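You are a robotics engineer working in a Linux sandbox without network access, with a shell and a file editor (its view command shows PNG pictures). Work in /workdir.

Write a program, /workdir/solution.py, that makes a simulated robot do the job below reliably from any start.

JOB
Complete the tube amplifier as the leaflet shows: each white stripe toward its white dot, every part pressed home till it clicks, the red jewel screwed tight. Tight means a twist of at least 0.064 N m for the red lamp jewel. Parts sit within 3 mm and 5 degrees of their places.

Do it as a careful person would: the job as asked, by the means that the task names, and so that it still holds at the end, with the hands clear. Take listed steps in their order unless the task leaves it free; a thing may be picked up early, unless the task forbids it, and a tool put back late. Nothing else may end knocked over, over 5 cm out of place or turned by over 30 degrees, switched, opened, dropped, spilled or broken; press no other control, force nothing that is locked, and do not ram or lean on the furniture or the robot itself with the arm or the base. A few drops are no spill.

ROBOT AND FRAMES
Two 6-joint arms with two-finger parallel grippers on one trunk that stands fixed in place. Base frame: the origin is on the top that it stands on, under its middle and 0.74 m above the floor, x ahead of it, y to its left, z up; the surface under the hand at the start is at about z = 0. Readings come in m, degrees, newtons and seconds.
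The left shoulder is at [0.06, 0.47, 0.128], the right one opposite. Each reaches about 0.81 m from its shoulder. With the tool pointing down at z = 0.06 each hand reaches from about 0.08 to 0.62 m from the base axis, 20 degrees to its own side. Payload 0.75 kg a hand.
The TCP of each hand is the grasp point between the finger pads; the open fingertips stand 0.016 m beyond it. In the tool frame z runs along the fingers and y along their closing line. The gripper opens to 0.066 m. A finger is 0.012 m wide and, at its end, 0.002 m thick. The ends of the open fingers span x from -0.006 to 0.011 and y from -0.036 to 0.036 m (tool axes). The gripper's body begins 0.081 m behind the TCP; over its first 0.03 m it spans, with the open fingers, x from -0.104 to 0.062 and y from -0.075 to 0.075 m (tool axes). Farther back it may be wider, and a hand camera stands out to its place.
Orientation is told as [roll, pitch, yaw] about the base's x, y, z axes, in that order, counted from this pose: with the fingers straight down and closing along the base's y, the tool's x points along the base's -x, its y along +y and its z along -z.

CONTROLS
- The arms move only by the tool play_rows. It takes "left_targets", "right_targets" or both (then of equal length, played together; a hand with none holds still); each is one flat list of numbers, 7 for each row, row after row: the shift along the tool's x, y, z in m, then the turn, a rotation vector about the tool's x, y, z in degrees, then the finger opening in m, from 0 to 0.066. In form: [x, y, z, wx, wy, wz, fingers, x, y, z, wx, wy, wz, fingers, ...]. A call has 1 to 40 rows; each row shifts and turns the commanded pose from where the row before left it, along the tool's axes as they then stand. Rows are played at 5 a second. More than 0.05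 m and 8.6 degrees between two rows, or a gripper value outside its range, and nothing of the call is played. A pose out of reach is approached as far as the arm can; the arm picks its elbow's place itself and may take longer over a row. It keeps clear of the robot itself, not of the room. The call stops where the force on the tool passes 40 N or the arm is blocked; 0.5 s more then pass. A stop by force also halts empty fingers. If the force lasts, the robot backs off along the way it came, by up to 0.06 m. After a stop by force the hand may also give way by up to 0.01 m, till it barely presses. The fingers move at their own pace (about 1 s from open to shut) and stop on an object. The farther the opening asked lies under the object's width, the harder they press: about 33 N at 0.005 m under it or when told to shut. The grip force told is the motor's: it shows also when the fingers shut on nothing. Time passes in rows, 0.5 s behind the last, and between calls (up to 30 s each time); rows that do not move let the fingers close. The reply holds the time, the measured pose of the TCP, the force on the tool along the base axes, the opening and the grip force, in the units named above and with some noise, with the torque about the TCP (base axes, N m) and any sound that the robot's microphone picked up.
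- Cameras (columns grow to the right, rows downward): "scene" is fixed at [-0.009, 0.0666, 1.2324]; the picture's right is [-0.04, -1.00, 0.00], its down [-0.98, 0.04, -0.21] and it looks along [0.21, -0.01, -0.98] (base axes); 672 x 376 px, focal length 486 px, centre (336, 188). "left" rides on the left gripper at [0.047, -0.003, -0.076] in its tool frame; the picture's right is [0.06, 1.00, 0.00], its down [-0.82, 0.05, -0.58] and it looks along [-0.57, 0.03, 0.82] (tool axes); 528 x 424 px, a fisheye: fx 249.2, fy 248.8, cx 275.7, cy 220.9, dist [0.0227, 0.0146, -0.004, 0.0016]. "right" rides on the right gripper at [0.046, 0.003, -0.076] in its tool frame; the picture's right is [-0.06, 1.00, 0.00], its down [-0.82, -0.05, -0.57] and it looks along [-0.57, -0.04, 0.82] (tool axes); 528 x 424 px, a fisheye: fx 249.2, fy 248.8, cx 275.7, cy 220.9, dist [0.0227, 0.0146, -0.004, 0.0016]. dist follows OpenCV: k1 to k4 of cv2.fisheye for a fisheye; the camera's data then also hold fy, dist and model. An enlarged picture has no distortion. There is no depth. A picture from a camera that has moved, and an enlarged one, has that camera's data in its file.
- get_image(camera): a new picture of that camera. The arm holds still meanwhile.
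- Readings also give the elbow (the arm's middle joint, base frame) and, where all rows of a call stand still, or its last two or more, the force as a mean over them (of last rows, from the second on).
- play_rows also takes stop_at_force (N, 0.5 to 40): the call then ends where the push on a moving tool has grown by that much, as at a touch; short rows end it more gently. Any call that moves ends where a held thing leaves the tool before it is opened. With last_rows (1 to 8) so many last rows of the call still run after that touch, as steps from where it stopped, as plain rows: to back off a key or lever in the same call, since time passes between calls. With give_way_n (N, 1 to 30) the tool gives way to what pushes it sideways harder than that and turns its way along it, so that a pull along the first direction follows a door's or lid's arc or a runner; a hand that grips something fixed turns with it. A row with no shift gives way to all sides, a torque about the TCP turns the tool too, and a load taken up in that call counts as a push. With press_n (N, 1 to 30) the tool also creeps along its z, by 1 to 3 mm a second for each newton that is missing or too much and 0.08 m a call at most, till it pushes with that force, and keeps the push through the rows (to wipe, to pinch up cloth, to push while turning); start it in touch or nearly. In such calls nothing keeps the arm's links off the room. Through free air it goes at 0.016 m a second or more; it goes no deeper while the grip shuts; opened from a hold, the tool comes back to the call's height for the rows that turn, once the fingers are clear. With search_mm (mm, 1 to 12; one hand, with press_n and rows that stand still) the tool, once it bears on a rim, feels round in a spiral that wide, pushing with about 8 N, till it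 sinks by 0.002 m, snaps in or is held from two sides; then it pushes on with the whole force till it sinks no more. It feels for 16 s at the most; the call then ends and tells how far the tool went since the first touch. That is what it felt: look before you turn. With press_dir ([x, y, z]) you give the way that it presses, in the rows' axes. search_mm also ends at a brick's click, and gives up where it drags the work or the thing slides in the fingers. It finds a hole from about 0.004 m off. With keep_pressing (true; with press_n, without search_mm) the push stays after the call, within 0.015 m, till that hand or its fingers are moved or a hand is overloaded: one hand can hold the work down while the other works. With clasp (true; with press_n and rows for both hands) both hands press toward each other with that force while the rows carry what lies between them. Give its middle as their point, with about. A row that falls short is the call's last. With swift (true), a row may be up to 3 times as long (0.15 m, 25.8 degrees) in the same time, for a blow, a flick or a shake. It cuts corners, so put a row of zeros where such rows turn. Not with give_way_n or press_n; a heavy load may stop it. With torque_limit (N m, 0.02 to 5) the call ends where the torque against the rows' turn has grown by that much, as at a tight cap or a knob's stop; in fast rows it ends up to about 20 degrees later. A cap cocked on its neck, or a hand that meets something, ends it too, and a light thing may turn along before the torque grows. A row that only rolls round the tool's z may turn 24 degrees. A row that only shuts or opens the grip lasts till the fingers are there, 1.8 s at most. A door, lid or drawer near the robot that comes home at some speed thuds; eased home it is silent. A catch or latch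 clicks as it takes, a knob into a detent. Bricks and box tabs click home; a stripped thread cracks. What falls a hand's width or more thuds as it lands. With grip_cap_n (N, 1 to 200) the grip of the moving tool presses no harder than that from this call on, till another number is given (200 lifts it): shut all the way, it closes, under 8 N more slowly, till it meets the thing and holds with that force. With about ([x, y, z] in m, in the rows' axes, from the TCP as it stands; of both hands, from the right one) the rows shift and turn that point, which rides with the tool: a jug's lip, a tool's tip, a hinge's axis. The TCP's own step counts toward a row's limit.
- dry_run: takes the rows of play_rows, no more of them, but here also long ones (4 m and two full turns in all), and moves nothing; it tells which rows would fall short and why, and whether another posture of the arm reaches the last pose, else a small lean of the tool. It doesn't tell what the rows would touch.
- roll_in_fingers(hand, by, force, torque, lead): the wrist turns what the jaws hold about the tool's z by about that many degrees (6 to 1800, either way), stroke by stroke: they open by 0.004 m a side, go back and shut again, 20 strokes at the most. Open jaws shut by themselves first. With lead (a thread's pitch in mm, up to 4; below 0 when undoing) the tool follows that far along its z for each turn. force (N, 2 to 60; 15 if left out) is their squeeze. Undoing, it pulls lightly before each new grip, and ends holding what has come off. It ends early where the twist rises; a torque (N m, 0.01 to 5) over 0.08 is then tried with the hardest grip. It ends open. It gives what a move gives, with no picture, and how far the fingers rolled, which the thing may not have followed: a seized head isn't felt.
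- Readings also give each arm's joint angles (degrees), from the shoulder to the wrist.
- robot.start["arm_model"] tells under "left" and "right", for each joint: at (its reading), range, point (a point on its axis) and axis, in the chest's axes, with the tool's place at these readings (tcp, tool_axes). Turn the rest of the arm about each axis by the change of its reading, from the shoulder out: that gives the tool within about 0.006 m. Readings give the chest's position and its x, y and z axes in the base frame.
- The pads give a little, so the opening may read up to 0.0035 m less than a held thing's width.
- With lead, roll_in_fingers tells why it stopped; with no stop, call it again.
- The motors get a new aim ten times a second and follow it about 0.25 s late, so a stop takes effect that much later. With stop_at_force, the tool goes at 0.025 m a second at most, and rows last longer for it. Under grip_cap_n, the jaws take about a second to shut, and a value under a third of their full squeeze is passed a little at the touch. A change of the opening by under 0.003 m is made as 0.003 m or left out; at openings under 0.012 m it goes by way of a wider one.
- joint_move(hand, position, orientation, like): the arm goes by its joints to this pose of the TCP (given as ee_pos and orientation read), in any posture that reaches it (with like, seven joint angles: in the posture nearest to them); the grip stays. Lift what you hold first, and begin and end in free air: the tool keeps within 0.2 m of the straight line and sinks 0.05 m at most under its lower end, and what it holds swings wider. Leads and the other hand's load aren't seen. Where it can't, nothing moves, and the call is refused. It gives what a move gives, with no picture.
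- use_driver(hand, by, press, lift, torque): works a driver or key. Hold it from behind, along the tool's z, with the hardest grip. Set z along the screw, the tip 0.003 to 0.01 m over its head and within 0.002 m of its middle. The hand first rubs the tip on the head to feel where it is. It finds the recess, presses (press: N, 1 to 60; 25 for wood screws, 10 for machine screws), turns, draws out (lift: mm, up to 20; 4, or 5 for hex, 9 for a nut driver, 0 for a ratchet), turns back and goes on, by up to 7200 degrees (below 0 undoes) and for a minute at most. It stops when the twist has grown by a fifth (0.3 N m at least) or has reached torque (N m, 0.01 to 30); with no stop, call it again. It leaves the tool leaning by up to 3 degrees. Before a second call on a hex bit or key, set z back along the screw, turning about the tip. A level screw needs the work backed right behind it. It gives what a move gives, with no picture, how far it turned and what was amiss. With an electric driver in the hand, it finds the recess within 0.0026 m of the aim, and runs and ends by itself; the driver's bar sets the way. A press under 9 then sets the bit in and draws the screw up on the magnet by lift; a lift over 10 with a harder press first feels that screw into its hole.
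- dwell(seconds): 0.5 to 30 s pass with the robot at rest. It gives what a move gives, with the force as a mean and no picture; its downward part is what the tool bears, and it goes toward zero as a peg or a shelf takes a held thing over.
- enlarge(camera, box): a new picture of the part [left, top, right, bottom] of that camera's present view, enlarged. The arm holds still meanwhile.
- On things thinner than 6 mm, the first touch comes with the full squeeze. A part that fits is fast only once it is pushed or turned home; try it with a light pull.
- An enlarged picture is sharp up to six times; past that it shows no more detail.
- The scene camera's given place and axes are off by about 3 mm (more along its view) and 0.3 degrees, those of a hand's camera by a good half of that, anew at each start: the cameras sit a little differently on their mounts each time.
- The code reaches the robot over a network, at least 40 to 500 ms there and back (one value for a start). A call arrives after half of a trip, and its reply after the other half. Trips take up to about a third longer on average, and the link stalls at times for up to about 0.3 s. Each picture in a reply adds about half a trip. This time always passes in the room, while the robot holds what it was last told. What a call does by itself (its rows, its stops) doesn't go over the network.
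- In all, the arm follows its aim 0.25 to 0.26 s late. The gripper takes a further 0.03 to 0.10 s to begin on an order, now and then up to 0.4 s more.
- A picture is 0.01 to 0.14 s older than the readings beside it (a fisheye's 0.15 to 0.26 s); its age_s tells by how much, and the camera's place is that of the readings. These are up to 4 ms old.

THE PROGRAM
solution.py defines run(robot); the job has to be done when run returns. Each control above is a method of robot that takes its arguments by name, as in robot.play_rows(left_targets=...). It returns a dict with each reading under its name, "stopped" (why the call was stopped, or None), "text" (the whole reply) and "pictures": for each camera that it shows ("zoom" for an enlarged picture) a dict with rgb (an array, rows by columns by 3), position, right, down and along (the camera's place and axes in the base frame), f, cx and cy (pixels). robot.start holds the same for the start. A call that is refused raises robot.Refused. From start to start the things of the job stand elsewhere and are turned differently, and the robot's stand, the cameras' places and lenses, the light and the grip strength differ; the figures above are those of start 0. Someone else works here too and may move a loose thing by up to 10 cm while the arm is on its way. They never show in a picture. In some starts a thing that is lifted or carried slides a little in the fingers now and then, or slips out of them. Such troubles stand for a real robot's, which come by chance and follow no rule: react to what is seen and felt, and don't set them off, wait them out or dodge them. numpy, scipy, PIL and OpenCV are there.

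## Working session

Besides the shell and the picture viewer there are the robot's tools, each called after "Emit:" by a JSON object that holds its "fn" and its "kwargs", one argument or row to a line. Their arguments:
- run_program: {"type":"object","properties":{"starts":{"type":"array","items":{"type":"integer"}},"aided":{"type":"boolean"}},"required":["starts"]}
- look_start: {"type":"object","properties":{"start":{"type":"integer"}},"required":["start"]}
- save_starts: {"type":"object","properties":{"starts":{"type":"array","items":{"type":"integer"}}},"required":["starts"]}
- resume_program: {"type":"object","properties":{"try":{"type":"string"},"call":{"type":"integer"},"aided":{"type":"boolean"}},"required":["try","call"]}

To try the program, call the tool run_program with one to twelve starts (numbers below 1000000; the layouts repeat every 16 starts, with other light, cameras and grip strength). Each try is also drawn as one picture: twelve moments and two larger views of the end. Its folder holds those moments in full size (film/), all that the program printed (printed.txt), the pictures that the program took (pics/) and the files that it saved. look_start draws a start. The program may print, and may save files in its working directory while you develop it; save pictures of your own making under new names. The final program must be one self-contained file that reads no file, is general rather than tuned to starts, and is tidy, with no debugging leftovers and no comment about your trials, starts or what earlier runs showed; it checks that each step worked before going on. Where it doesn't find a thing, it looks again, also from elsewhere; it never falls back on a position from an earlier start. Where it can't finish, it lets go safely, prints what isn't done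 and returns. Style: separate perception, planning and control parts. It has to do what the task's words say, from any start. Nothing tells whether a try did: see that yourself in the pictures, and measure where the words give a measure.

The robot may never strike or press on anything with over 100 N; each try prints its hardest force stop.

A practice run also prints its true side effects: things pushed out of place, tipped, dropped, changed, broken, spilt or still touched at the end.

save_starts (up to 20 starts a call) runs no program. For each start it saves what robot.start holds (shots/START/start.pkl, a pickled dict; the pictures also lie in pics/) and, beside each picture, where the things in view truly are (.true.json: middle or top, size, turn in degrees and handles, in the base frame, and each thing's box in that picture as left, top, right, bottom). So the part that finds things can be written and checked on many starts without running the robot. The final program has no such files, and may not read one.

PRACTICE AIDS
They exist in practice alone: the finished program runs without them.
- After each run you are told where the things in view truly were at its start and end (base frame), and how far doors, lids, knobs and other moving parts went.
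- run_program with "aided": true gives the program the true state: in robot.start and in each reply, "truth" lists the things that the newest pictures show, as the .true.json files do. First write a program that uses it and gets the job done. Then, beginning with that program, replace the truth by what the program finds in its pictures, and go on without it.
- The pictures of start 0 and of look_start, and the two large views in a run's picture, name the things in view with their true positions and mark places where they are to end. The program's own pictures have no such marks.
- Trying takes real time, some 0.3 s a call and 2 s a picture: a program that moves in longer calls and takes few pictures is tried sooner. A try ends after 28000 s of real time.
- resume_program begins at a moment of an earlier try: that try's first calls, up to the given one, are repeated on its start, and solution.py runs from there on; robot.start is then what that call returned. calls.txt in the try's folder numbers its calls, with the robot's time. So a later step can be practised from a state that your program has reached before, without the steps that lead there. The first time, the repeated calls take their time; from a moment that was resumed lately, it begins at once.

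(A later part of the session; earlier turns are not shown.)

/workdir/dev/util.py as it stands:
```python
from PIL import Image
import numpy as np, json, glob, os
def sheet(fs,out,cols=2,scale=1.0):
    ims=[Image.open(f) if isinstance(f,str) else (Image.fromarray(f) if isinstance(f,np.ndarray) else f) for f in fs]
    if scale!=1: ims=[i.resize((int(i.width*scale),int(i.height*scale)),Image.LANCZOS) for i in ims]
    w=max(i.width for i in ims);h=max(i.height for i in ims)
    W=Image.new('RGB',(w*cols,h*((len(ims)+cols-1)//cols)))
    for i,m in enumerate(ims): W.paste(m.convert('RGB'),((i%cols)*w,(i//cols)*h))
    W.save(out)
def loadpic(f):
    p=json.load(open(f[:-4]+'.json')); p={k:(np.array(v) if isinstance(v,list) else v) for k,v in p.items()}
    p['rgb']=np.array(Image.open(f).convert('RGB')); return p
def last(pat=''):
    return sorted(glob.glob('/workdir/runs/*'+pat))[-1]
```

```bash
cd /workdir; cat $(ls -d runs/* | tail -1)/printed.txt
```

```text
/workdir/runs/005_start4 ['.link', 'solution.py', 'printed.txt', 'pics'] True 2
t: 0.8
left_ee_pos: [0.3437, 0.3394, 0.2541]
left_orientation: [0.4, 0.9, 0.0]
left_force: [0.1, -0.5, -0.2]
left_mean force: [0.63, -0.37, 0.79]
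left_ft_torque: [-0.01, 0.09, -0.02]
left_finger_gap: 0.066
left_finger_force: 0.0
left_joint angles: [24.7, -8.1, 0.0, 94.3, 0.0, 94.9, 24.7]
left_elbow: [0.075, 0.463, 0.4331]
right_ee_pos: [0.3002, -0.4698, 0.324]
right_orientation: [-0.1, 1.0, 0.4]
right_force: [0.6, 0.6, 0.1]
right_mean force: [0.39, 0.07, 0.07]
right_ft_torque: [-0.04, 0.04, -0.05]
right_finger_gap: 0.066
right_finger_force: 0.1
right_joint angles: [0.2, -19.0, 0.0, 91.1, -0.1, 109.0, -0.3]
right_elbow: [0.0179, -0.4699, 0.4311]
left joints allow a turn about the tool's z of: [200.0, -150.0]
chest position: [0.0, 0.0001, 0.1281]
chest axes: [[1.0, 0.0, 0.0], [0.0, 1.0, 0.0], [0.0, 0.0, 1.0]]
zero wall 0.9 0.8 [0.3437, 0.3394, 0.2541] [0.4, 0.9, 0.0] [0.1, -0.5, -0.2] [24.7, -8.1, 0.0, 94.3, 0.0, 94.9, 24.7] None []
zero wall 1.8 1.7 [0.3437, 0.3394, 0.2541] [0.5, 0.9, 0.0] [0.5, 0.3, 1.2] [24.7, -8.1, 0.0, 94.3, 0.0, 94.9, 24.7] None []
zero wall 2.6 2.6 [0.3437, 0.3394, 0.254] [0.5, 0.9, 0.0] [0.0, -0.5, 1.9] [24.7, -8.1, 0.0, 94.3, 0.0, 94.9, 24.7] None []
zero wall 3.4 3.5 [0.3437, 0.3394, 0.254] [0.5, 0.9, 0.0] [1.2, -0.8, -0.4] [24.7, -8.1, 0.0, 94.3, 0.0, 94.9, 24.7] None []
x+1 wall 4.1 4.3 [0.3436, 0.3395, 0.254] [0.5, 0.9, 0.0] [0.3, 0.0, 0.0] [24.7, -8.1, 0.0, 94.3, 0.0, 94.9, 24.7] None []
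x+1 wall 5.0 5.2 [0.3436, 0.3395, 0.254] [0.5, 0.9, 0.0] [1.6, -0.8, 0.4] [24.7, -8.2, 0.0, 94.3, 0.0, 94.9, 24.7] None []
x+1 wall 6.1 6.1 [0.3435, 0.3395, 0.2538] [0.5, 0.9, 0.0] [3.0, -1.9, 1.5] [24.7, -8.2, 0.0, 94.4, 0.0, 94.9, 24.7] None []
x+1 wall 6.9 6.9 [0.3427, 0.3399, 0.2527] [0.6, 1.1, 0.1] [4.0, -0.9, 0.7] [24.8, -8.2, 0.0, 94.6, 0.0, 94.9, 24.8] None []
x+1 wall 7.7 7.8 [0.3417, 0.34, 0.2529] [0.6, 1.1, 0.1] [3.5, -0.7, 2.1] [24.8, -8.4, 0.0, 94.8, 0.0, 94.9, 24.8] None []
x+1 wall 8.5 8.7 [0.3408, 0.3392, 0.2529] [0.5, 1.1, 0.1] [4.6, -1.3, 1.1] [25.0, -8.5, 0.0, 94.8, 0.0, 94.9, 25.0] None []
x+1 wall 9.4 9.6 [0.3394, 0.3397, 0.2527] [0.6, 1.1, 0.1] [2.9, -0.6, 1.2] [25.0, -8.7, 0.0, 95.1, 0.0, 94.9, 25.1] None []
x+1 wall 10.3 10.4 [0.3386, 0.3402, 0.253] [0.5, 1.0, 0.1] [4.1, 0.3, 1.7] [25.1, -9.0, 0.0, 95.3, 0.0, 94.9, 25.1] None []
x-1 wall 11.3 11.3 [0.3385, 0.3402, 0.253] [0.6, 1.1, 0.1] [3.6, -0.8, 1.0] [25.1, -9.0, 0.0, 95.3, 0.0, 94.9, 25.1] None []
x-1 wall 12.1 12.2 [0.3384, 0.3402, 0.253] [0.6, 1.1, 0.1] [0.4, -0.6, -0.4] [25.1, -9.0, 0.0, 95.3, 0.0, 94.9, 25.1] None []
x-1 wall 12.9 13.0 [0.3384, 0.3401, 0.2531] [0.6, 1.0, 0.1] [0.3, 0.4, 0.1] [25.1, -9.0, 0.0, 95.3, 0.0, 94.9, 25.1] None []
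x-1 wall 13.7 13.9 [0.3384, 0.3401, 0.2531] [0.6, 1.0, 0.1] [-1.3, 0.2, -0.7] [25.1, -9.0, 0.0, 95.3, 0.0, 94.9, 25.1] None []
x-1 wall 14.4 14.8 [0.3386, 0.3397, 0.2539] [0.5, 0.9, 0.1] [-3.1, 1.0, -2.4] [25.1, -9.0, 0.0, 95.2, 0.0, 94.9, 25.1] None []
x-1 wall 15.2 15.6 [0.3389, 0.3396, 0.2538] [0.5, 0.9, 0.1] [-3.0, 0.7, -1.8] [25.1, -8.9, 0.0, 95.1, 0.0, 94.9, 25.1] None []
x-1 wall 16.2 16.5 [0.3398, 0.3392, 0.2534] [0.5, 1.0, 0.1] [-2.2, 1.1, -1.8] [25.1, -8.7, 0.0, 95.0, 0.0, 94.9, 25.1] None []
x-1 wall 17.0 17.4 [0.3405, 0.3389, 0.2529] [0.6, 1.0, 0.1] [-2.5, 1.3, -2.7] [25.1, -8.5, 0.0, 94.8, -0.1, 94.9, 25.1] None []
z+2 wall 17.9 18.3 [0.341, 0.3386, 0.253] [0.5, 0.9, 0.1] [-1.4, 0.6, 0.6] [25.1, -8.5, 0.0, 94.8, -0.1, 94.7, 25.1] None []
z+2 wall 18.7 19.1 [0.3425, 0.3381, 0.2532] [0.3, 0.5, 0.0] [-0.2, -0.4, 1.7] [25.1, -8.5, 0.0, 94.8, -0.1, 94.3, 25.0] None []
z+2 wall 19.5 20.0 [0.3429, 0.3378, 0.2512] [0.3, 0.4, 0.0] [0.4, -1.7, 1.5] [25.1, -8.5, 0.0, 95.2, -0.1, 93.9, 25.0] None []
z+2 wall 20.3 20.9 [0.343, 0.3379, 0.2491] [0.3, 0.4, 0.0] [1.0, -1.5, 1.4] [25.1, -8.5, 0.0, 95.6, -0.1, 93.5, 25.0] None []
z+2 wall 21.5 21.7 [0.3429, 0.3377, 0.2469] [0.3, 0.5, 0.0] [0.6, -1.1, 1.4] [25.1, -8.5, 0.0, 95.9, -0.1, 93.1, 25.0] None []
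z+2 wall 22.3 22.6 [0.3429, 0.3378, 0.2451] [0.3, 0.5, 0.0] [-0.4, -0.6, 1.7] [25.1, -8.5, 0.0, 96.3, -0.1, 92.8, 25.0] None []
z-2 wall 23.2 23.5 [0.3428, 0.3379, 0.245] [0.3, 0.5, 0.0] [0.5, -0.5, 0.1] [25.1, -8.5, 0.0, 96.3, -0.1, 92.8, 25.0] None []
z-2 wall 24.0 24.4 [0.342, 0.3386, 0.2449] [0.5, 0.8, 0.0] [-1.2, 0.3, -1.4] [25.1, -8.5, 0.0, 96.3, -0.1, 93.1, 25.0] None []
z-2 wall 24.8 25.2 [0.3413, 0.3387, 0.2468] [0.6, 1.0, 0.0] [-2.8, 0.6, -1.3] [25.0, -8.5, 0.0, 96.0, -0.1, 93.7, 25.0] None []
z-2 wall 25.7 26.1 [0.3414, 0.3388, 0.2483] [0.5, 0.9, 0.0] [-2.4, 1.1, -2.6] [25.0, -8.5, 0.0, 95.7, -0.1, 93.9, 25.0] None []
z-2 wall 26.8 27.0 [0.3411, 0.3391, 0.25] [0.6, 1.0, 0.0] [-3.2, 0.5, -2.4] [25.0, -8.5, 0.0, 95.3, -0.1, 94.3, 25.0] None []
z-2 wall 27.7 27.8 [0.3412, 0.339, 0.2523] [0.6, 1.0, 0.0] [-2.6, 0.9, -1.9] [25.0, -8.5, 0.0, 94.9, -0.1, 94.7, 25.0] None []
dwell wall 30.1 30.5 [0.3415, 0.339, 0.2527] [0.5, 0.9, 0.0] [-2.7, 0.1, -2.0] [25.0, -8.4, 0.0, 94.8, -0.1, 94.7, 24.9] None []
t: 32.0
left_ee_pos: [0.2507, 0.2014, 0.1979]
left_orientation: [0.4, 0.2, -0.1]
left_force: [1.1, -0.1, 1.2]
left_ft_torque: [0.04, 0.05, -0.06]
left_finger_gap: 0.066
left_finger_force: 0.1
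left_joint angles: [54.6, -5.0, 0.0, 101.6, 0.0, 84.0, 54.5]
left_elbow: [0.079, 0.4429, 0.4319]
right_ee_pos: [0.3002, -0.47, 0.324]
right_orientation: [-0.1, 0.9, 0.3]
right_force: [-0.2, 0.0, 0.1]
right_ft_torque: [-0.04, 0.0, -0.02]
right_finger_gap: 0.066
right_finger_force: 0.1
right_joint angles: [0.1, -19.1, 0.0, 91.1, -0.1, 108.9, -0.3]
right_elbow: [0.0179, -0.4699, 0.4311]
chest position: [0.0, 0.0001, 0.1281]
chest axes: [[1.0, 0.0, 0.0], [0.0, 1.0, 0.0], [0.0, 0.0, 1.0]]
jm wall 31.5 32.0 [0.2507, 0.2014, 0.1979] [0.4, 0.2, -0.1] [1.1, -0.1, 1.2] [54.6, -5.0, 0.0, 101.6, 0.0, 84.0, 54.5] None []
zero wall 32.5 32.8 [0.2507, 0.2014, 0.1975] [0.5, 0.3, 0.1] [0.9, 0.5, 0.1] [54.7, -5.0, 0.0, 101.6, 0.0, 83.9, 54.7] None []
taken dict_keys(['stopped', 'text', 'taken', 'pictures']) 33.36447334289551
2.16 times; it has an f, cx and cy of its own 34.2128119468689 {'position': array([0.2038, 0.198 , 0.2739]), 'right': array([-0.0604,  0.9981,  0.0104]), 'down': array([0.8196, 0.0436, 0.5713]), 'along': array([ 0.5699,  0.043 , -0.8207]), 'f': 539.0, 'cx': 262.9, 'cy': 477.6, 'age_s': 0.237} (528, 528, 3)
left hand would fall short: row 1 (row 1: the arm is stretched; short by 0.362 m and 0.0 degrees; no clear posture reaches the last pose from here) 34.5829541683197
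40rows wall 42.8 42.2 [0.2497, 0.201, 0.1976] [0.5, 0.4, 0.1] [0.1, 0.2, 1.4] [54.7, -4.9, 0.0, 101.6, 0.1, 84.0, 54.8] None []
43.9005765914917
```

```bash
cd /workdir; cat > dev/base.py <<'E'
import numpy as np, json, time, os, pickle
from scipy.spatial.transform import Rotation as Rot
np.set_printoptions(precision=4,suppress=True,linewidth=200)
R0=np.diag([-1.,1,-1])
SIDE={'left':-1.,'right':1.}
def Rz(a): c,s=np.cos(a),np.sin(a); return np.array([[c,-s,0],[s,c,0],[0,0,1.]])
def Ry(a): c,s=np.cos(a),np.sin(a); return np.array([[c,0,s],[0,1.,0],[-s,0,c]])
def Rx(a): c,s=np.cos(a),np.sin(a); return np.array([[1.,0,0],[0,c,-s],[0,s,c]])
def TT(R,p): T=np.eye(4); T[:3,:3]=R; T[:3,3]=p; return T
def mk(p,rpy): return TT(Rot.from_euler('xyz',rpy,degrees=True).as_matrix()@R0,p)
def pose(r,h): return mk(r[h+'_ee_pos'],r[h+'_orientation'])
def rpy(T): return Rot.from_matrix(T[:3,:3]@R0).as_euler('xyz',degrees=True)
def fk(h,q):
    s=SIDE[h]; q=np.radians(q)
    R=Rz(s*q[0])@Ry(q[1]); p=np.array([0.06,-s*0.47,0.128])+R@[0.06,0,0.3]
    R=R@Ry(q[2]); p=p+R[:,2]*0.3
    R=R@Rz(s*q[3])@Ry(q[4])@Rz(s*q[5])
    return TT(R,p+R[:,2]*0.2)
LO=np.array([-175,-104,2,-175,-105,-175.]); HI=np.array([175,70,178,175,126,175.])
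def ik(h,T,flip=False):
    s=SIDE[h]; w=T[:3,3]-T[:3,2]*0.2-[0.06,-s*0.47,0.128]
    a=np.arctan2(w[1],w[0]); r=np.hypot(w[0],w[1]); d=np.hypot(r,w[2]); L=np.hypot(.06,.3); off=np.arctan2(.06,.3)
    c=(d*d-L*L-.09)/(2*L*.3)
    if abs(c)>1: return None
    e=np.arccos(c); u=np.arctan2(r,w[2])-np.arctan2(.3*np.sin(e),L+.3*np.cos(e))
    q2=u-off; q3=e+off
    W=(Rz(a)@Ry(q2+q3)).T@T[:3,:3]; k=-1 if flip else 1
    q5=k*np.arccos(np.clip(W[2,2],-1,1)); q4=np.arctan2(k*W[1,2],k*W[0,2]); q6=np.arctan2(k*W[2,1],-k*W[2,0])
    q=np.degrees([s*a,q2,q3,s*q4,q5,s*q6])
    return q if np.all(q>=LO) and np.all(q<=HI) else None
def q6(r,h): return np.delete(np.array(r[h+'_joint angles']),2)
def row(A,B,g):
    return [float(x) for x in list(A[:3,:3].T@(B[:3,3]-A[:3,3]))+list(Rot.from_matrix(A[:3,:3].T@B[:3,:3]).as_rotvec(degrees=True))+[g]]
def line(A,B,step=0.04,astep=8):
    d=B[:3,3]-A[:3,3]; w=Rot.from_matrix(A[:3,:3].T@B[:3,:3]).as_rotvec()
    n=max(1,int(np.ceil(max(np.linalg.norm(d)/step,np.degrees(np.linalg.norm(w))/astep))))
    return [TT(A[:3,:3]@Rot.from_rotvec(w*i/n).as_matrix(),A[:3,3]+d*i/n) for i in range(1,n+1)]
class Bot:
    def __init__(s,robot):
        s.r=robot; s.last=robot.start; s.cmd={h:pose(robot.start,h) for h in SIDE}; s.g={h:0.066 for h in SIDE}; s.log=[]; s.n=0
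    def rec(s,tag,r):
        if 't' in r: s.last=r
        s.log.append(dict(tag=tag,cmd={h:s.cmd[h].copy() for h in SIDE},**{k:v for k,v in r.items() if k!='pictures'})); return r
    def jm(s,h,T):
        q=ik(h,T); assert q is not None,('noik',T)
        r=s.r.joint_move(hand=h,position=[float(x) for x in T[:3,3]],orientation=[float(x) for x in rpy(T)],like=[float(x) for x in np.insert(q,2,0)])
        s.cmd[h]=T.copy(); return s.rec('jm',r)
    def path(s,h,Ts,g=None,**kw):
        if g is not None: s.g[h]=g
        rows=[];A=s.cmd[h]
        for B in Ts: rows.append(row(A,B,s.g[h])); A=B
        for i in range(0,len(rows),40): r=s.r.play_rows(**{h+'_targets':sum(rows[i:i+40],[])},**kw)
        s.cmd[h]=A.copy() if not r['stopped'] else pose(r,h)
        return s.rec('rows',r)
    def go(s,h,T,g=None,step=0.04,**kw): return s.path(h,line(s.cmd[h],T,step),g,**kw)
    def pic(s,h,box=None):
        r=s.r.get_image(camera=h) if box is None else s.r.enlarge(camera=h,box=[int(b) for b in box])
        s.n+=1; p=list(r['pictures'].values())[0]
        s.log.append(dict(tag='pic',cam=h,n=s.n,zoom=box is not None,read={k:v for k,v in s.last.items() if k not in('pictures','text','arm_model')},truth=r.get('truth'),cmd={h:s.cmd[h].copy() for h in SIDE},pic={k:v for k,v in p.items() if k!='rgb'}))
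        return p
    def save(s): pickle.dump(s.log,open('log.pkl','wb'))
def project(p,X):
    X=np.atleast_2d(X)-p['position']; c=np.stack([X@p['right'],X@p['down'],X@p['along']],-1)
    if p.get('model')=='fisheye':
        r=np.hypot(c[:,0],c[:,1])+1e-12; t=np.arctan2(r,c[:,2]); k=p['dist']
        td=t*(1+k[0]*t**2+k[1]*t**4+k[2]*t**6+k[3]*t**8)
        return np.stack([p['cx']+p['f']*td*c[:,0]/r,p['cy']+p['fy']*td*c[:,1]/r],-1)
    return np.stack([p['cx']+p['f']*c[:,0]/c[:,2],p['cy']+p['f']*c[:,1]/c[:,2]],-1)
E
cat > solution.py <<'E'
import sys; sys.path.insert(0,'/workdir/dev')
from base import *
def run(robot):
    b=Bot(robot)
    C=np.array([t for t in robot.start['truth'] if 'chassis' in t['name']][0]['centre'])
    rng=np.random.default_rng(1)
    b.jm('right',mk([0.25,-0.5,0.3],[0,0,0])); b.jm('left',mk([0.25,0.5,0.3],[0,0,0]))
    p=robot.start['pictures']['scene']
    for dy in (-0.09,0.09):
        uv=project(p,[[C[0]+i*.11,C[1]+dy+j*.1,0.05] for i in(-1,1) for j in (-1,1)])
        b.pic('scene',[*uv.min(0),*uv.max(0)])
    for h in ('left','right'):
        n=0
        while n<16:
            tgt=np.array([C[0]-0.03,C[1]-SIDE[h]*rng.uniform(0,0.1),0.05])
            yaw=rng.uniform(-110,110) if n%2 else rng.uniform(-20,20)
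            R=Rz(np.radians(yaw))@Ry(np.radians(rng.uniform(-40,35)))@Rx(np.radians(rng.uniform(-30,30)))@R0
            if n<3: R=Rz(np.radians([0,45,-45][n]))@R0
            cam=R@[0.047,0,-0.076]; al=R@[-0.25,0,0.97]
            T=TT(R,tgt-al*rng.uniform(0.22,0.3)-cam)
            q=ik(h,T)
            if q is None or T[2,3]<0.17 or q[2]<25 or T[0,3]<0.15: continue
            try: b.jm(h,T)
            except robot.Refused as e: print('refused',e); continue
            n+=1
            b.go(h,T)
            p=b.pic(h)
            u=project(p,tgt)[0]
            b.pic(h,[u[0]-100,max(0,u[1]-100),u[0]+100,u[1]+100])
        b.jm(h,mk([0.25,-SIDE[h]*0.5,0.3],[0,0,0]))
    b.save()
E
```

```text
(no output)
```

Emit:
{"fn": "run_program", "kwargs": {
  "starts": [10,11,12,9],
  "aided": true
}}

```text
start 10: the program ran to its end; ended at 149 s after 134 calls; force stops 0; side effects: none; picture: runs/006_start10/film.png
truly, at the start (base frame, m): amplifier chassis middle [0.347, -0.02, 0.069], turned -90.0 degrees; small tube middle [0.211, -0.135, 0.019], turned -32.0 degrees; small tube middle [0.41, -0.27, 0.019], turned -41.0 degrees; small tube middle [0.253, -0.353, 0.019], turned 16.0 degrees; blue capacitor middle [0.154, 0.134, 0.016], turned -98.0 degrees; blue capacitor middle [0.375, 0.348, 0.025], turned 161.0 degrees; brown rectifier tube middle [0.147, 0.341, 0.017], turned 146.0 degrees; black power tube middle [0.335, 0.225, 0.058], turned -113.0 degrees; black power tube middle [0.528, 0.228, 0.015], turned 79.0 degrees; black power tube middle [0.221, 0.461, 0.015], turned 162.0 degrees; black power tube middle [0.52, 0.061, 0.015], turned 3.0 degrees; tube shield middle [0.151, -0.228, 0.013], turned -104.0 degrees; tube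 shield middle [0.3, -0.335, 0.04], turned -78.0 degrees; tube shield middle [0.43, -0.414, 0.022], turned 136.0 degrees; pointer knob middle [0.204, -0.196, 0.019], turned -17.0 degrees; pointer knob middle [0.301, -0.381, 0.019], turned 11.0 degrees
truly, at the end (base frame, m): amplifier chassis middle [0.347, -0.02, 0.069], turned -90.0 degrees; small tube middle [0.211, -0.135, 0.019], turned -32.0 degrees; small tube middle [0.41, -0.27, 0.019], turned -41.0 degrees; small tube middle [0.253, -0.353, 0.019], turned 16.0 degrees; blue capacitor middle [0.154, 0.134, 0.016], turned -98.0 degrees; blue capacitor middle [0.375, 0.348, 0.025], turned 161.0 degrees; brown rectifier tube middle [0.147, 0.341, 0.017], turned 146.0 degrees; black power tube middle [0.335, 0.225, 0.058], turned -113.0 degrees; black power tube middle [0.528, 0.228, 0.015], turned 79.0 degrees; black power tube middle [0.221, 0.461, 0.015], turned 162.0 degrees; black power tube middle [0.52, 0.061, 0.015], turned 3.0 degrees; tube shield middle [0.151, -0.228, 0.013], turned -104.0 degrees; tube shield middle [0.3, -0.335, 0.04], turned -78.0 degrees; tube shield middle [0.43, -0.414, 0.022], turned 136.0 degrees; pointer knob middle [0.204, -0.196, 0.019], turned -17.0 degrees; pointer knob middle [0.301, -0.381, 0.019], turned 11.0 degrees

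start 11: the program ran to its end; ended at 115 s after 134 calls; force stops 0; side effects: none; picture: runs/006_start11/film.png
truly, at the start (base frame, m): amplifier chassis middle [0.347, 0.03, 0.069], turned -90.0 degrees; small tube middle [0.176, -0.278, 0.015], turned -130.0 degrees; small tube middle [0.228, -0.415, 0.01], turned -116.0 degrees; small tube middle [0.437, -0.191, 0.019], turned -12.0 degrees; blue capacitor middle [0.083, 0.244, 0.016], turned -151.0 degrees; blue capacitor middle [0.159, 0.368, 0.016], turned -90.0 degrees; brown rectifier tube middle [0.214, 0.486, 0.021], turned 173.0 degrees; black power tube middle [0.335, 0.275, 0.058], turned -113.0 degrees; black power tube middle [0.304, 0.437, 0.024], turned 164.0 degrees; black power tube middle [0.523, 0.285, 0.015], turned 9.0 degrees; black power tube middle [0.507, 0.154, 0.015], turned 168.0 degrees; tube shield middle [0.143, -0.202, 0.013], turned -166.0 degrees; tube shield middle [0.3, -0.285, 0.04], turned -78.0 degrees; tube shield middle [0.271, -0.333, 0.022], turned -178.0 degrees; pointer knob middle [0.322, -0.232, 0.019], turned -151.0 degrees; pointer knob middle [0.047, -0.293, 0.01], turned 139.0 degrees
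truly, at the end (base frame, m): amplifier chassis middle [0.347, 0.03, 0.069], turned -90.0 degrees; small tube middle [0.176, -0.278, 0.015], turned -130.0 degrees; small tube middle [0.228, -0.415, 0.01], turned -116.0 degrees; small tube middle [0.437, -0.191, 0.019], turned -12.0 degrees; blue capacitor middle [0.083, 0.244, 0.016], turned -151.0 degrees; blue capacitor middle [0.159, 0.368, 0.016], turned -90.0 degrees; brown rectifier tube middle [0.214, 0.486, 0.021], turned 173.0 degrees; black power tube middle [0.335, 0.275, 0.058], turned -113.0 degrees; black power tube middle [0.304, 0.437, 0.024], turned 164.0 degrees; black power tube middle [0.523, 0.285, 0.015], turned 9.0 degrees; black power tube middle [0.507, 0.154, 0.015], turned 168.0 degrees; tube shield middle [0.143, -0.202, 0.013], turned -166.0 degrees; tube shield middle [0.3, -0.285, 0.04], turned -78.0 degrees; tube shield middle [0.271, -0.333, 0.022], turned -178.0 degrees; pointer knob middle [0.322, -0.232, 0.019], turned -151.0 degrees; pointer knob middle [0.047, -0.293, 0.01], turned 139.0 degrees

start 12: the program ran to its end; ended at 114 s after 134 calls; force stops 0; side effects: none; picture: runs/006_start12/film.png
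truly, at the start (base frame, m): amplifier chassis middle [0.347, 0.03, 0.069], turned -90.0 degrees; small tube middle [0.14, -0.14, 0.01], turned -110.0 degrees; small tube middle [0.239, -0.422, 0.01], turned -90.0 degrees; small tube middle [0.399, -0.286, 0.019], turned -141.0 degrees; blue capacitor middle [0.178, 0.186, 0.022], turned -175.0 degrees; blue capacitor middle [0.498, 0.237, 0.02], turned -49.0 degrees; brown rectifier tube middle [0.392, 0.31, 0.034], turned -85.0 degrees; black power tube middle [0.335, 0.275, 0.058], turned -113.0 degrees; black power tube middle [0.145, 0.342, 0.015], turned -98.0 degrees; black power tube middle [0.371, 0.403, 0.024], turned -33.0 degrees; black power tube middle [0.524, 0.119, 0.015], turned 105.0 degrees; tube shield middle [0.147, -0.063, 0.013], turned 7.0 degrees; tube shield middle [0.3, -0.285, 0.04], turned -78.0 degrees; tube shield middle [0.437, -0.207, 0.022], turned 153.0 degrees; pointer knob middle [0.261, -0.229, 0.019], turned -90.0 degrees; pointer knob middle [0.369, -0.381, 0.019], turned -83.0 degrees
truly, at the end (base frame, m): amplifier chassis middle [0.347, 0.03, 0.069], turned -90.0 degrees; small tube middle [0.14, -0.14, 0.01], turned -110.0 degrees; small tube middle [0.239, -0.422, 0.01], turned -90.0 degrees; small tube middle [0.399, -0.286, 0.019], turned -141.0 degrees; blue capacitor middle [0.178, 0.186, 0.022], turned -175.0 degrees; blue capacitor middle [0.498, 0.237, 0.02], turned -49.0 degrees; brown rectifier tube middle [0.392, 0.31, 0.034], turned -85.0 degrees; black power tube middle [0.335, 0.275, 0.058], turned -113.0 degrees; black power tube middle [0.145, 0.342, 0.015], turned -98.0 degrees; black power tube middle [0.371, 0.403, 0.024], turned -33.0 degrees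; black power tube middle [0.524, 0.119, 0.015], turned 105.0 degrees; tube shield middle [0.147, -0.063, 0.013], turned 7.0 degrees; tube shield middle [0.3, -0.285, 0.04], turned -78.0 degrees; tube shield middle [0.437, -0.207, 0.022], turned 153.0 degrees; pointer knob middle [0.261, -0.229, 0.019], turned -90.0 degrees; pointer knob middle [0.369, -0.381, 0.019], turned -83.0 degrees

start 9: the program ran to its end; ended at 135 s after 134 calls; force stops 0; side effects: none; picture: runs/006_start9/film.png
truly, at the start (base frame, m): amplifier chassis middle [0.347, 0.03, 0.069], turned -90.0 degrees; small tube middle [0.142, -0.118, 0.01], turned -165.0 degrees; small tube middle [0.429, -0.283, 0.019], turned 160.0 degrees; small tube middle [0.14, -0.365, 0.01], turned 155.0 degrees; blue capacitor middle [0.154, 0.319, 0.016], turned 117.0 degrees; blue capacitor middle [0.389, 0.416, 0.025], turned 13.0 degrees; brown rectifier tube middle [0.275, 0.394, 0.026], turned 146.0 degrees; black power tube middle [0.335, 0.275, 0.058], turned -113.0 degrees; black power tube middle [0.409, 0.343, 0.025], turned 93.0 degrees; black power tube middle [0.514, 0.369, 0.016], turned 12.0 degrees; black power tube middle [0.175, 0.365, 0.021], turned -132.0 degrees; tube shield middle [0.209, -0.178, 0.022], turned 140.0 degrees; tube shield middle [0.3, -0.285, 0.04], turned -78.0 degrees; tube shield middle [0.416, -0.185, 0.022], turned -5.0 degrees; pointer knob middle [0.046, -0.121, 0.01], turned 82.0 degrees; pointer knob middle [0.472, -0.212, 0.019], turned 127.0 degrees
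truly, at the end (base frame, m): amplifier chassis middle [0.347, 0.03, 0.069], turned -90.0 degrees; small tube middle [0.142, -0.118, 0.01], turned -165.0 degrees; small tube middle [0.429, -0.283, 0.019], turned 160.0 degrees; small tube middle [0.14, -0.365, 0.01], turned 155.0 degrees; blue capacitor middle [0.154, 0.319, 0.016], turned 117.0 degrees; blue capacitor middle [0.389, 0.416, 0.025], turned 13.0 degrees; brown rectifier tube middle [0.275, 0.394, 0.026], turned 146.0 degrees; black power tube middle [0.335, 0.275, 0.058], turned -113.0 degrees; black power tube middle [0.409, 0.343, 0.025], turned 93.0 degrees; black power tube middle [0.514, 0.369, 0.016], turned 12.0 degrees; black power tube middle [0.175, 0.365, 0.021], turned -132.0 degrees; tube shield middle [0.209, -0.178, 0.022], turned 140.0 degrees; tube shield middle [0.3, -0.285, 0.04], turned -78.0 degrees; tube shield middle [0.416, -0.185, 0.022], turned -5.0 degrees; pointer knob middle [0.046, -0.121, 0.01], turned 82.0 degrees; pointer knob middle [0.472, -0.212, 0.019], turned 127.0 degrees
```

```bash
cd /workdir; ls -la --time-style=full-iso runs/*/log.pkl runs/*/solution.py
```

```text
-rw-r--r-- 1 agent agent    621 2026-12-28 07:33:16.696174482 +0000 runs/003_start4/solution.py
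-rw-r--r-- 1 agent agent    613 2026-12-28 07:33:49.568658993 +0000 runs/004_start4/solution.py
-rw-r--r-- 1 agent agent   2464 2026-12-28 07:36:04.671257878 +0000 runs/005_start4/solution.py
-rw-r--r-- 1 agent agent 525356 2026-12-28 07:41:21.561472061 +0000 runs/006_start10/log.pkl
-rw-r--r-- 1 agent agent   1406 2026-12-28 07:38:07.962204840 +0000 runs/006_start10/solution.py
-rw-r--r-- 1 agent agent 524808 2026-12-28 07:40:56.869473170 +0000 runs/006_start11/log.pkl
-rw-r--r-- 1 agent agent   1406 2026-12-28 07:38:15.333101501 +0000 runs/006_start11/solution.py
-rw-r--r-- 1 agent agent 526087 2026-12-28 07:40:51.961473390 +0000 runs/006_start12/log.pkl
-rw-r--r-- 1 agent agent   1406 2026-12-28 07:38:08.773769591 +0000 runs/006_start12/solution.py
-rw-r--r-- 1 agent agent 524977 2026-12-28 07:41:04.409472831 +0000 runs/006_start9/log.pkl
-rw-r--r-- 1 agent agent   1406 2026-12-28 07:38:06.780456677 +0000 runs/006_start9/solution.py
```

```bash
cd /workdir; ls runs/006_start10/pics | head -12; python3 - <<'E'
import sys; sys.path.insert(0,'dev')
from util import *
fs=sorted(glob.glob('runs/006_start10/pics/*.png'))
sheet([fs[i] for i in (5,6,7,8,11,12)],'pics/a.png',3)
E
```

```text
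000_left.json
000_left.png
000_right.json
000_right.png
000_scene.json
000_scene.png
003_zoom.json
003_zoom.png
005_zoom.json
005_zoom.png
008_left.json
008_left.png
```

View /workdir/pics/a.png

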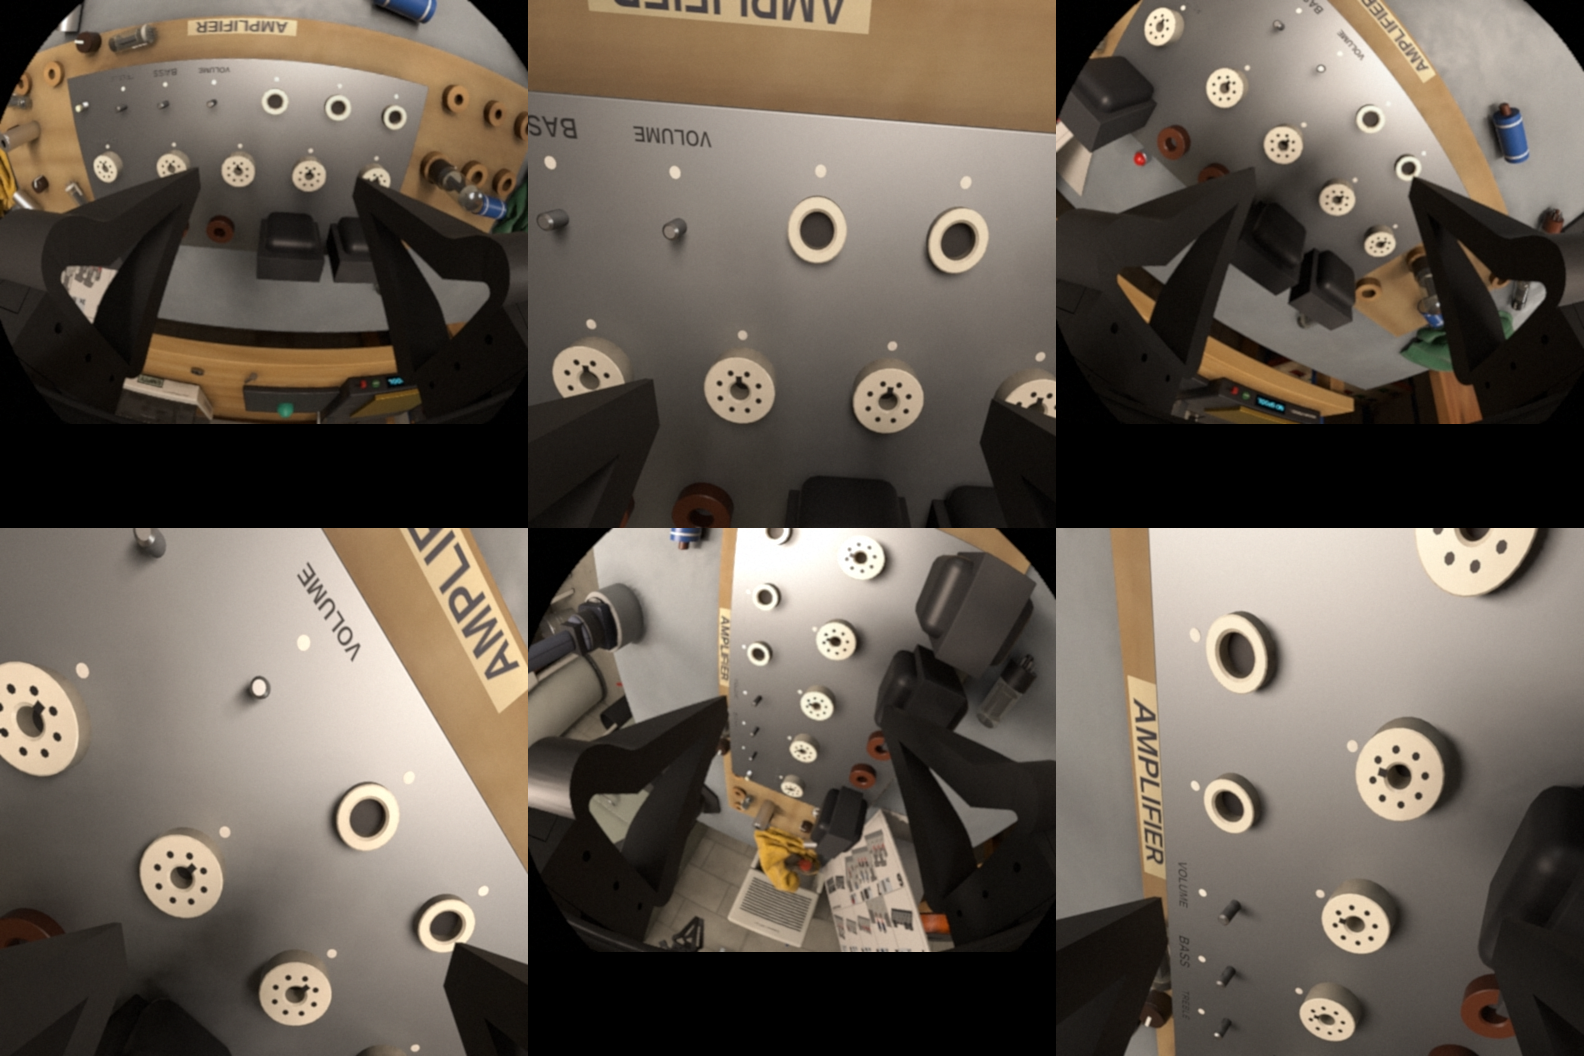

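```bash
cd /workdir; python3 - <<'E'
import sys; sys.path.insert(0,'dev')
from util import *; from base import *
import cv2
def back(p,uv,z):
    d=p['along']+(uv[0]-p['cx'])/p['f']*p['right']+(uv[1]-p['cy'])/p['f']*p['down']
    return p['position']+d*(z-p['position'][2])/d[2]
p=loadpic('runs/004_start4/pics/006_zoom.png')
o=np.array([672,0])
pts=dict(o1=(828,171),o2=(910,183),o3=(994,195),o4=(1078,206),o5=(1181,221),n1=(803,252),n2=(872,262),n3=(941,272),c1=(1039,111),c2=(1106,120),k1=(1011,277),k2=(1070,286),k3=(1130,294),j=(1196,312),
 d1=(826,201),d2=(908,213),d3=(991,225),d4=(1075,237),d5=(1178,251),e1=(800,278),e2=(869,288),e3=(938,298),f1=(1008,302),f2=(1067,311),f3=(1126,320),cfl=(758,294),cfr=(1221,361),cbr=(1254,103),cbl=(812,40))
for k,v in pts.items():
    z=0.05 if k[0] in 'def' or k[:2] in('cf','cb') else 0.06
    print(k,(back(p,np.array(v)-o,z)-[0.347,0.13,0])*1000)
# orthophoto of table from several scene zoom
E
```

```text
o1 [  7.4605 153.0456  60.    ]
o2 [ 6.6189 86.9179 60.    ]
o3 [ 5.9974 19.5348 60.    ]
o4 [  6.1854 -47.4062  60.    ]
o5 [   5.1985 -129.2838   60.    ]
n1 [-60.0167 158.5277  60.    ]
n2 [-60.509  103.7198  60.    ]
n3 [-60.9994  49.1185  60.    ]
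c1 [79.9633 -3.5946 60.    ]
c2 [ 79.8011 -57.8722  60.    ]
k1 [-57.4651  -5.3464  60.    ]
k2 [-58.2399 -51.7989  60.    ]
k3 [-58.1247 -98.7377  60.    ]
j [ -65.1635 -151.2349   60.    ]
d1 [-14.4697 152.6581  50.    ]
d2 [-15.2577  86.3153  50.    ]
d3 [-15.9336  19.4933  50.    ]
d4 [-16.4982 -47.8048  50.    ]
d5 [ -16.6139 -129.824    50.    ]
e1 [-78.7669 159.6741  50.    ]
e2 [-79.222  104.6392  50.    ]
e3 [-79.6755  49.8106  50.    ]
f1 [-75.3231  -4.7431  50.    ]
f2 [-76.0676 -51.3993  50.    ]
f3 [-76.8096 -97.8987  50.    ]
cfl [-95.8129 189.3564  50.    ]
cfr [ -98.5354 -175.2908   50.    ]
cbr [ 114.0088 -172.7433   50.    ]
cbl [118.5888 192.7122  50.    ]
```

```bash
cd /workdir; cat > dev/vis.py <<'E'
import numpy as np, cv2
from scipy.spatial.transform import Rotation as Rot
from scipy.ndimage import map_coordinates
class View:
    def __init__(s,p):
        s.rgb=p['rgb']; s.f=p['f']; s.fy=p.get('fy',p['f']); s.c=np.array([p['cx'],p['cy']]); s.dist=p['dist'] if p.get('model')=='fisheye' else None
        R=np.stack([p['right'],p['down'],p['along']],1); u,_,vt=np.linalg.svd(R)
        s.T=np.eye(4); s.T[:3,:3]=u@vt; s.T[:3,3]=p['position']; s.T0=s.T.copy()
        s.gray=cv2.cvtColor(s.rgb,cv2.COLOR_RGB2GRAY).astype(np.float32); s.h,s.w=s.gray.shape
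    def proj(s,X,T=None):
        T=s.T if T is None else T
        c=(np.asarray(X)-T[:3,3])@T[:3,:3]
        if s.dist is None: xy=c[...,:2]/np.maximum(c[...,2:],1e-4)
        else:
            r=np.hypot(c[...,0],c[...,1])+1e-12; t=np.arctan2(r,c[...,2]); k=s.dist; t2=t*t
            xy=c[...,:2]*(t*(1+t2*(k[0]+t2*(k[1]+t2*(k[2]+t2*k[3]))))/r)[...,None]
        return xy*[s.f,s.fy]+s.c-OFF
    def ray(s,uv,T=None):
        T=s.T if T is None else T
        xy=(np.asarray(uv,float)+OFF-s.c)/[s.f,s.fy]
        if s.dist is None: d=np.concatenate([xy,np.ones_like(xy[...,:1])],-1)
        else:
            td=np.linalg.norm(xy,axis=-1)+1e-12; t=td.copy(); k=s.dist
            for _ in range(8): t2=t*t; t=td/(1+t2*(k[0]+t2*(k[1]+t2*(k[2]+t2*k[3]))))
            d=np.concatenate([xy*(np.sin(t)/td)[...,None],np.cos(t)[...,None]],-1)
        d=d@T[:3,:3].T; return d/np.linalg.norm(d,axis=-1,keepdims=True)
    def onplane(s,uv,z):
        d=s.ray(uv); return s.T[:3,3]+d*((z-s.T[2,3])/d[...,2:])
    def inside(s,uv,m=3): return (uv[...,0]>m)&(uv[...,0]<s.w-1-m)&(uv[...,1]>m)&(uv[...,1]<s.h-1-m)
OFF=0.5
def samp(img,uv):
    sh=uv.shape[:-1]; m=uv.reshape(-1,2).astype(np.float32); n=len(m); w=min(n,4096); pad=(-n)%w
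    m=np.concatenate([m,np.zeros((pad,2),np.float32)]).reshape(-1,w,2)
    o=cv2.remap(img,m,None,cv2.INTER_LINEAR,borderMode=cv2.BORDER_REPLICATE)
    return o.reshape(-1,*img.shape[2:])[:n].reshape(*sh,*img.shape[2:])
def moved(T,d,about):
    R=Rot.from_rotvec(d[:3]).as_matrix(); U=np.eye(4); U[:3,:3]=R@T[:3,:3]; U[:3,3]=R@(T[:3,3]-about)+about+d[3:6]; return U
def normals(v,X,Tg,N):
    u=v.proj(X); t=v.proj(X+Tg*1e-4)-u; n=np.stack([t[:,1],-t[:,0]],1); n/=np.linalg.norm(n,axis=1,keepdims=True)+1e-12
    o=v.proj(X+N*1e-4)-u; return u,n*np.sign((n*o).sum(1,keepdims=True))
def edges(v,u,n,pol,rng,img=None):
    img=v.gray if img is None else img
    ts=np.arange(-rng-1,rng+1.01,0.5); P=samp(img,u[:,None]+n[:,None]*ts[None,:,None])
    g=-(P[:,4:]-P[:,:-4])*pol[:,None]; tt=ts[2:-2]
    k=np.argmax(g*np.exp(-0.5*(tt/(rng*1.0))**2),1); k=np.clip(k,2,len(tt)-3); i=np.arange(len(k))
    a,b,c=g[i,k-2],g[i,k],g[i,k+2]; den=a-2*b+c
    off=np.where(den<-1e-3,0.5*(a-c)/np.minimum(den,-1e-3),0); t=tt[k]+np.clip(off,-1,1)
    return u+n*t[:,None],b
E
cat > dev/ba.py <<'E'
import sys; sys.path.insert(0,'/workdir/dev')
from util import *; from base import *; from vis import *
from scipy.optimize import least_squares
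M=dict(zt=0.058,zo=0.068,zn=0.064,ro=0.016,rn=0.012,rni=0.007,rd=0.002,xo=0.001,xn=-0.063,xk=-0.063,do=0.021,dn=0.019,dk=0.018,
 yo0=0.148,yo1=0.082,yo2=0.016,yo3=-0.05,yo4=-0.131,yn0=0.153,yn1=0.099,yn2=0.045,yk0=-0.009,yk1=-0.055,yk2=-0.101)
def model(M):
    C=[]
    for i in range(5): C+=[(M['xo'],M[f'yo{i}'],M['zo'],M['ro'],1,24),(M['xo']-M['do'],M[f'yo{i}'],M['zt'],M['rd'],1,8)]
    for i in range(3): C+=[(M['xn'],M[f'yn{i}'],M['zn'],M['rn'],1,20),(M['xn'],M[f'yn{i}'],M['zn'],M['rni'],-1,14),(M['xn']-M['dn'],M[f'yn{i}'],M['zt'],M['rd'],1,8),(M['xk']-M['dk'],M[f'yk{i}'],M['zt'],M['rd'],1,8)]
    X=[];N=[];P=[]
    for x,y,z,r,p,n in C:
        a=np.arange(n)*2*np.pi/n; d=np.stack([np.cos(a),np.sin(a),0*a],1); X.append([x,y,z]+r*d); N.append(d); P+=[p]*n
    X=np.concatenate(X);N=np.concatenate(N)
    return X,np.cross(N,[0,0,1]),N,np.array(P,float)
def coarse(v,X,Tg,N,P,amax=8):
    s=2.0*v.f/250
    g=cv2.GaussianBlur(np.log(v.gray+10),(0,0),s); G=np.stack([cv2.Sobel(g,-1,1,0),cv2.Sobel(g,-1,0,1)],-1)*s
    G/=np.linalg.norm(G,axis=-1,keepdims=True)+0.3
    best=(-1e9,None); T0=v.T.copy(); ax=T0[:3,:3]; o=T0[:3,3]
    for rz in (-6,-3,0,3,6):
      for dz in (-0.012,0,0.012):
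        v.T=moved(T0,np.r_[np.radians(rz)*np.array([0,0,1.]),0,0,dz],o); u,n=normals(v,X,Tg,N)
        Jx=(v.proj(X+[1e-3,0,0])-u)*1e3; Jy=(v.proj(X+[0,1e-3,0])-u)*1e3
        gx,gy=np.meshgrid(np.arange(-.045,.0451,.003),np.arange(-.045,.0451,.003)); gx=gx.ravel(); gy=gy.ravel()
        U=v.proj(X[None,::2]+np.stack([gx,gy,0*gx],1)[:,None])
        sc=(-(samp(G,U)*n[::2]).sum(-1)*P[::2]*v.inside(U)).sum(1); k=sc.argmax()
        if sc[k]>best[0]: best=(sc[k],moved(v.T,np.r_[0,0,0,-gx[k],-gy[k],0],o))
    v.T=best[1]; return best[0]
def refine(v,X,Tg,N,P,rs=(6,4,2.5,2)):
    for r in rs:
        u,n=normals(v,X,Tg,N); ok=v.inside(u); e,g=edges(v,u,n,P,r*max(1,v.f/400)); ok&=g>12
        T0=v.T.copy()
        f=lambda d: np.r_[((v.proj(X[ok],moved(T0,d,X.mean(0)))-e[ok])*n[ok]).sum(1),d[:3]*10,d[3:]*50]
        sol=least_squares(f,np.zeros(6),loss='cauchy',f_scale=r/4,x_scale=0.01); v.T=moved(T0,sol.x,X.mean(0))
    res=sol.fun[:-6]; return (np.abs(res)<0.7).sum(),ok.sum(),np.median(np.abs(res)),(ok,e,n)
def draw(v,X,col=(255,0,255),sc=1,im=None):
    im=cv2.resize(v.rgb,None,fx=sc,fy=sc,interpolation=cv2.INTER_CUBIC) if im is None else im
    for u in (v.proj(X)+0.5)*sc-0.5:
        if 0<=u[0]<im.shape[1]-1 and 0<=u[1]<im.shape[0]-1: im[int(round(u[1])),int(round(u[0]))]=col
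    return im
if __name__=='__main__':
    X,Tg,N,P=model(M); out=[];ims=[]
    for st,C in ((10,[.347,-.02,0]),(11,[.347,.03,0]),(12,[.347,.03,0]),(9,[.347,.03,0])):
        log=[l for l in pickle.load(open(f'runs/006_start{st}/log.pkl','rb')) if l['tag']=='pic']
        fs=sorted(glob.glob(f'runs/006_start{st}/pics/*.png'))[3:]; assert len(fs)==len(log)
        for f,l in zip(fs,log):
            v=View(loadpic(f))
            if l['cam']=='scene': pass
            elif not l['zoom']: coarse(v,X+C,Tg,N,P)
            else: v.T=prev.T.copy()
            r=refine(v,X+C,Tg,N,P); prev=v
            out.append(dict(f=f,st=st,C=C,T=v.T,T0=v.T0,l=l,q=r[:3]))
            if st==10: print(f[-14:],l['cam'],r[:3],(v.T[:3,3]-v.T0[:3,3])*1000,Rot.from_matrix(v.T[:3,:3]@v.T0[:3,:3].T).as_rotvec(degrees=True)) if not l['zoom'] or l['cam']=='scene' else 0
    pickle.dump(out,open('dev/ba0.pkl','wb'))
E
time python3 dev/ba.py
```

```text
s/003_zoom.png scene (np.int64(97), np.int64(190), np.float64(0.6741331900284786)) [-78.7619 -30.2083 -33.4898] [ 1.4883 -3.8742  0.4378]
s/005_zoom.png scene (np.int64(116), np.int64(266), np.float64(0.8982597981278706)) [ 46.0204 -50.3614   7.4074] [2.4197 2.1916 0.6841]
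s/008_left.png left (np.int64(158), np.int64(287), np.float64(0.6319655097177188)) [ 1.5896 -0.5562  0.3497] [-2.6453  0.2194  0.5644]
s/013_left.png left (np.int64(146), np.int64(238), np.float64(0.5336098224152027)) [-0.524  -0.9091  1.0185] [-2.732  -0.7654  0.5549]
s/018_left.png left (np.int64(156), np.int64(274), np.float64(0.6032139848345253)) [7.6158 1.6318 0.4467] [-2.716   1.8831  0.7368]
s/022_left.png left (np.int64(164), np.int64(249), np.float64(0.46849257039864883)) [ 7.1618  4.3419 -6.4096] [-2.7768  1.441   1.5197]
s/027_left.png left (np.int64(219), np.int64(310), np.float64(0.46136803420183153)) [ 6.0549 -1.1988 10.5536] [-2.712   2.8281  0.2453]
s/032_left.png left (np.int64(186), np.int64(310), np.float64(0.5043591206793363)) [8.705  2.4505 0.7536] [-2.7091  2.1875 -0.1696]
s/037_left.png left (np.int64(108), np.int64(235), np.float64(0.7801711085810645)) [7.6289 1.1352 1.9245] [-2.7451  1.9509  0.8835]
s/042_left.png left (np.int64(167), np.int64(270), np.float64(0.5283465389100903)) [ 1.3425 -2.1521  3.3719] [-2.5417  0.031   0.2701]
s/046_left.png left (np.int64(173), np.int64(277), np.float64(0.444331721205422)) [14.2406  2.584  -0.9977] [-2.5155  2.1419  1.7045]
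s/051_left.png left (np.int64(188), np.int64(301), np.float64(0.4991154134175824)) [12.5084  4.318  -0.09  ] [-2.9904  2.5249 -0.2462]
s/056_left.png left (np.int64(165), np.int64(267), np.float64(0.43489584979693174)) [12.3247  2.9412 -3.6123] [-2.6524  1.9527  1.5303]
s/061_left.png left (np.int64(189), np.int64(281), np.float64(0.4484405380023471)) [ 5.476   3.6542 -6.8044] [-2.2063  0.8717  1.9897]
s/065_left.png left (np.int64(157), np.int64(278), np.float64(0.5810535863042015)) [8.7505 2.4352 0.1521] [-2.9253  1.5422  0.9193]
s/070_left.png left (np.int64(188), np.int64(300), np.float64(0.502465513389452)) [8.8741 3.3574 1.4784] [-3.0863  2.5593  0.5038]
s/075_left.png left (np.int64(165), np.int64(268), np.float64(0.49847829066805777)) [14.4286  1.6241  0.7066] [-2.8103  2.5393  1.221 ]
s/080_left.png left (np.int64(184), np.int64(282), np.float64(0.462015848581144)) [ 6.4031  3.9537 -4.7436] [-2.3206  1.0433  1.9173]
/086_right.png right (np.int64(192), np.int64(303), np.float64(0.5528486667062672)) [ 2.658  11.5255 -5.4266] [ 0.5017 -2.0653 -0.2553]
/091_right.png right (np.int64(122), np.int64(175), np.float64(0.4644478894465568)) [-1.4577 14.3539 -3.7884] [-0.6058 -2.5834 -0.1607]
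/095_right.png right (np.int64(147), np.int64(263), np.float64(0.6225048315048468)) [ 9.5621 10.3819 -2.6241] [ 0.557  -0.6069 -0.2408]
/100_right.png right (np.int64(81), np.int64(140), np.float64(0.5385944495140405)) [-5.9839 13.232  -6.0833] [-1.2256 -4.7019 -0.1846]
/105_right.png right (np.int64(208), np.int64(308), np.float64(0.4313058927913031)) [ 3.2472 11.4602 -0.7723] [ 0.3361 -1.3442  0.6804]
/110_right.png right (np.int64(122), np.int64(208), np.float64(0.5846601075095235)) [-3.1424 13.1154 -6.7769] [-0.3643 -3.7226 -0.3416]
/114_right.png right (np.int64(198), np.int64(309), np.float64(0.4715630531007135)) [ 3.8169 11.0038 -2.1332] [ 0.1135 -1.5532  0.389 ]
/119_right.png right (np.int64(147), np.int64(232), np.float64(0.528638756376694)) [ 1.6758 11.1205 -2.2462] [-0.5139 -1.6749  0.0098]
/124_right.png right (np.int64(204), np.int64(286), np.float64(0.4991725001601153)) [ 1.6596 12.9978 -6.2276] [-0.4107 -1.9722 -0.7701]
/128_right.png right (np.int64(160), np.int64(255), np.float64(0.574816226666018)) [-0.2533 11.3927 -2.6696] [-0.1286 -2.2453  0.0436]
/133_right.png right (np.int64(176), np.int64(260), np.float64(0.5038152958540041)) [-0.4535 11.0684 -5.2992] [ 0.0369 -2.5733 -0.2965]
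/138_right.png right (np.int64(170), np.int64(269), np.float64(0.4806579239833473)) [ 3.4148 10.178  -3.3081] [-1.0846 -0.8588  0.232 ]
/142_right.png right (np.int64(217), np.int64(301), np.float64(0.4333893965368213)) [ 4.1157 10.9957 -3.6808] [-0.0454 -1.6215 -0.0513]
/147_right.png right (np.int64(140), np.int64(280), np.float64(0.7043850504790418)) [7.2286 9.9227 2.9755] [ 1.2795 -0.2325  1.4825]
/151_right.png right (np.int64(173), np.int64(283), np.float64(0.5255337531093471)) [ 5.3129 10.6233  1.6822] [ 1.4811 -0.3744  1.8221]
/156_right.png right (np.int64(89), np.int64(139), np.float64(0.4799001214925379)) [11.4762  7.5378  3.7684] [1.1897 0.3766 0.5719]
real	0m51.865s
user	0m52.253s
sys	0m2.052s
```

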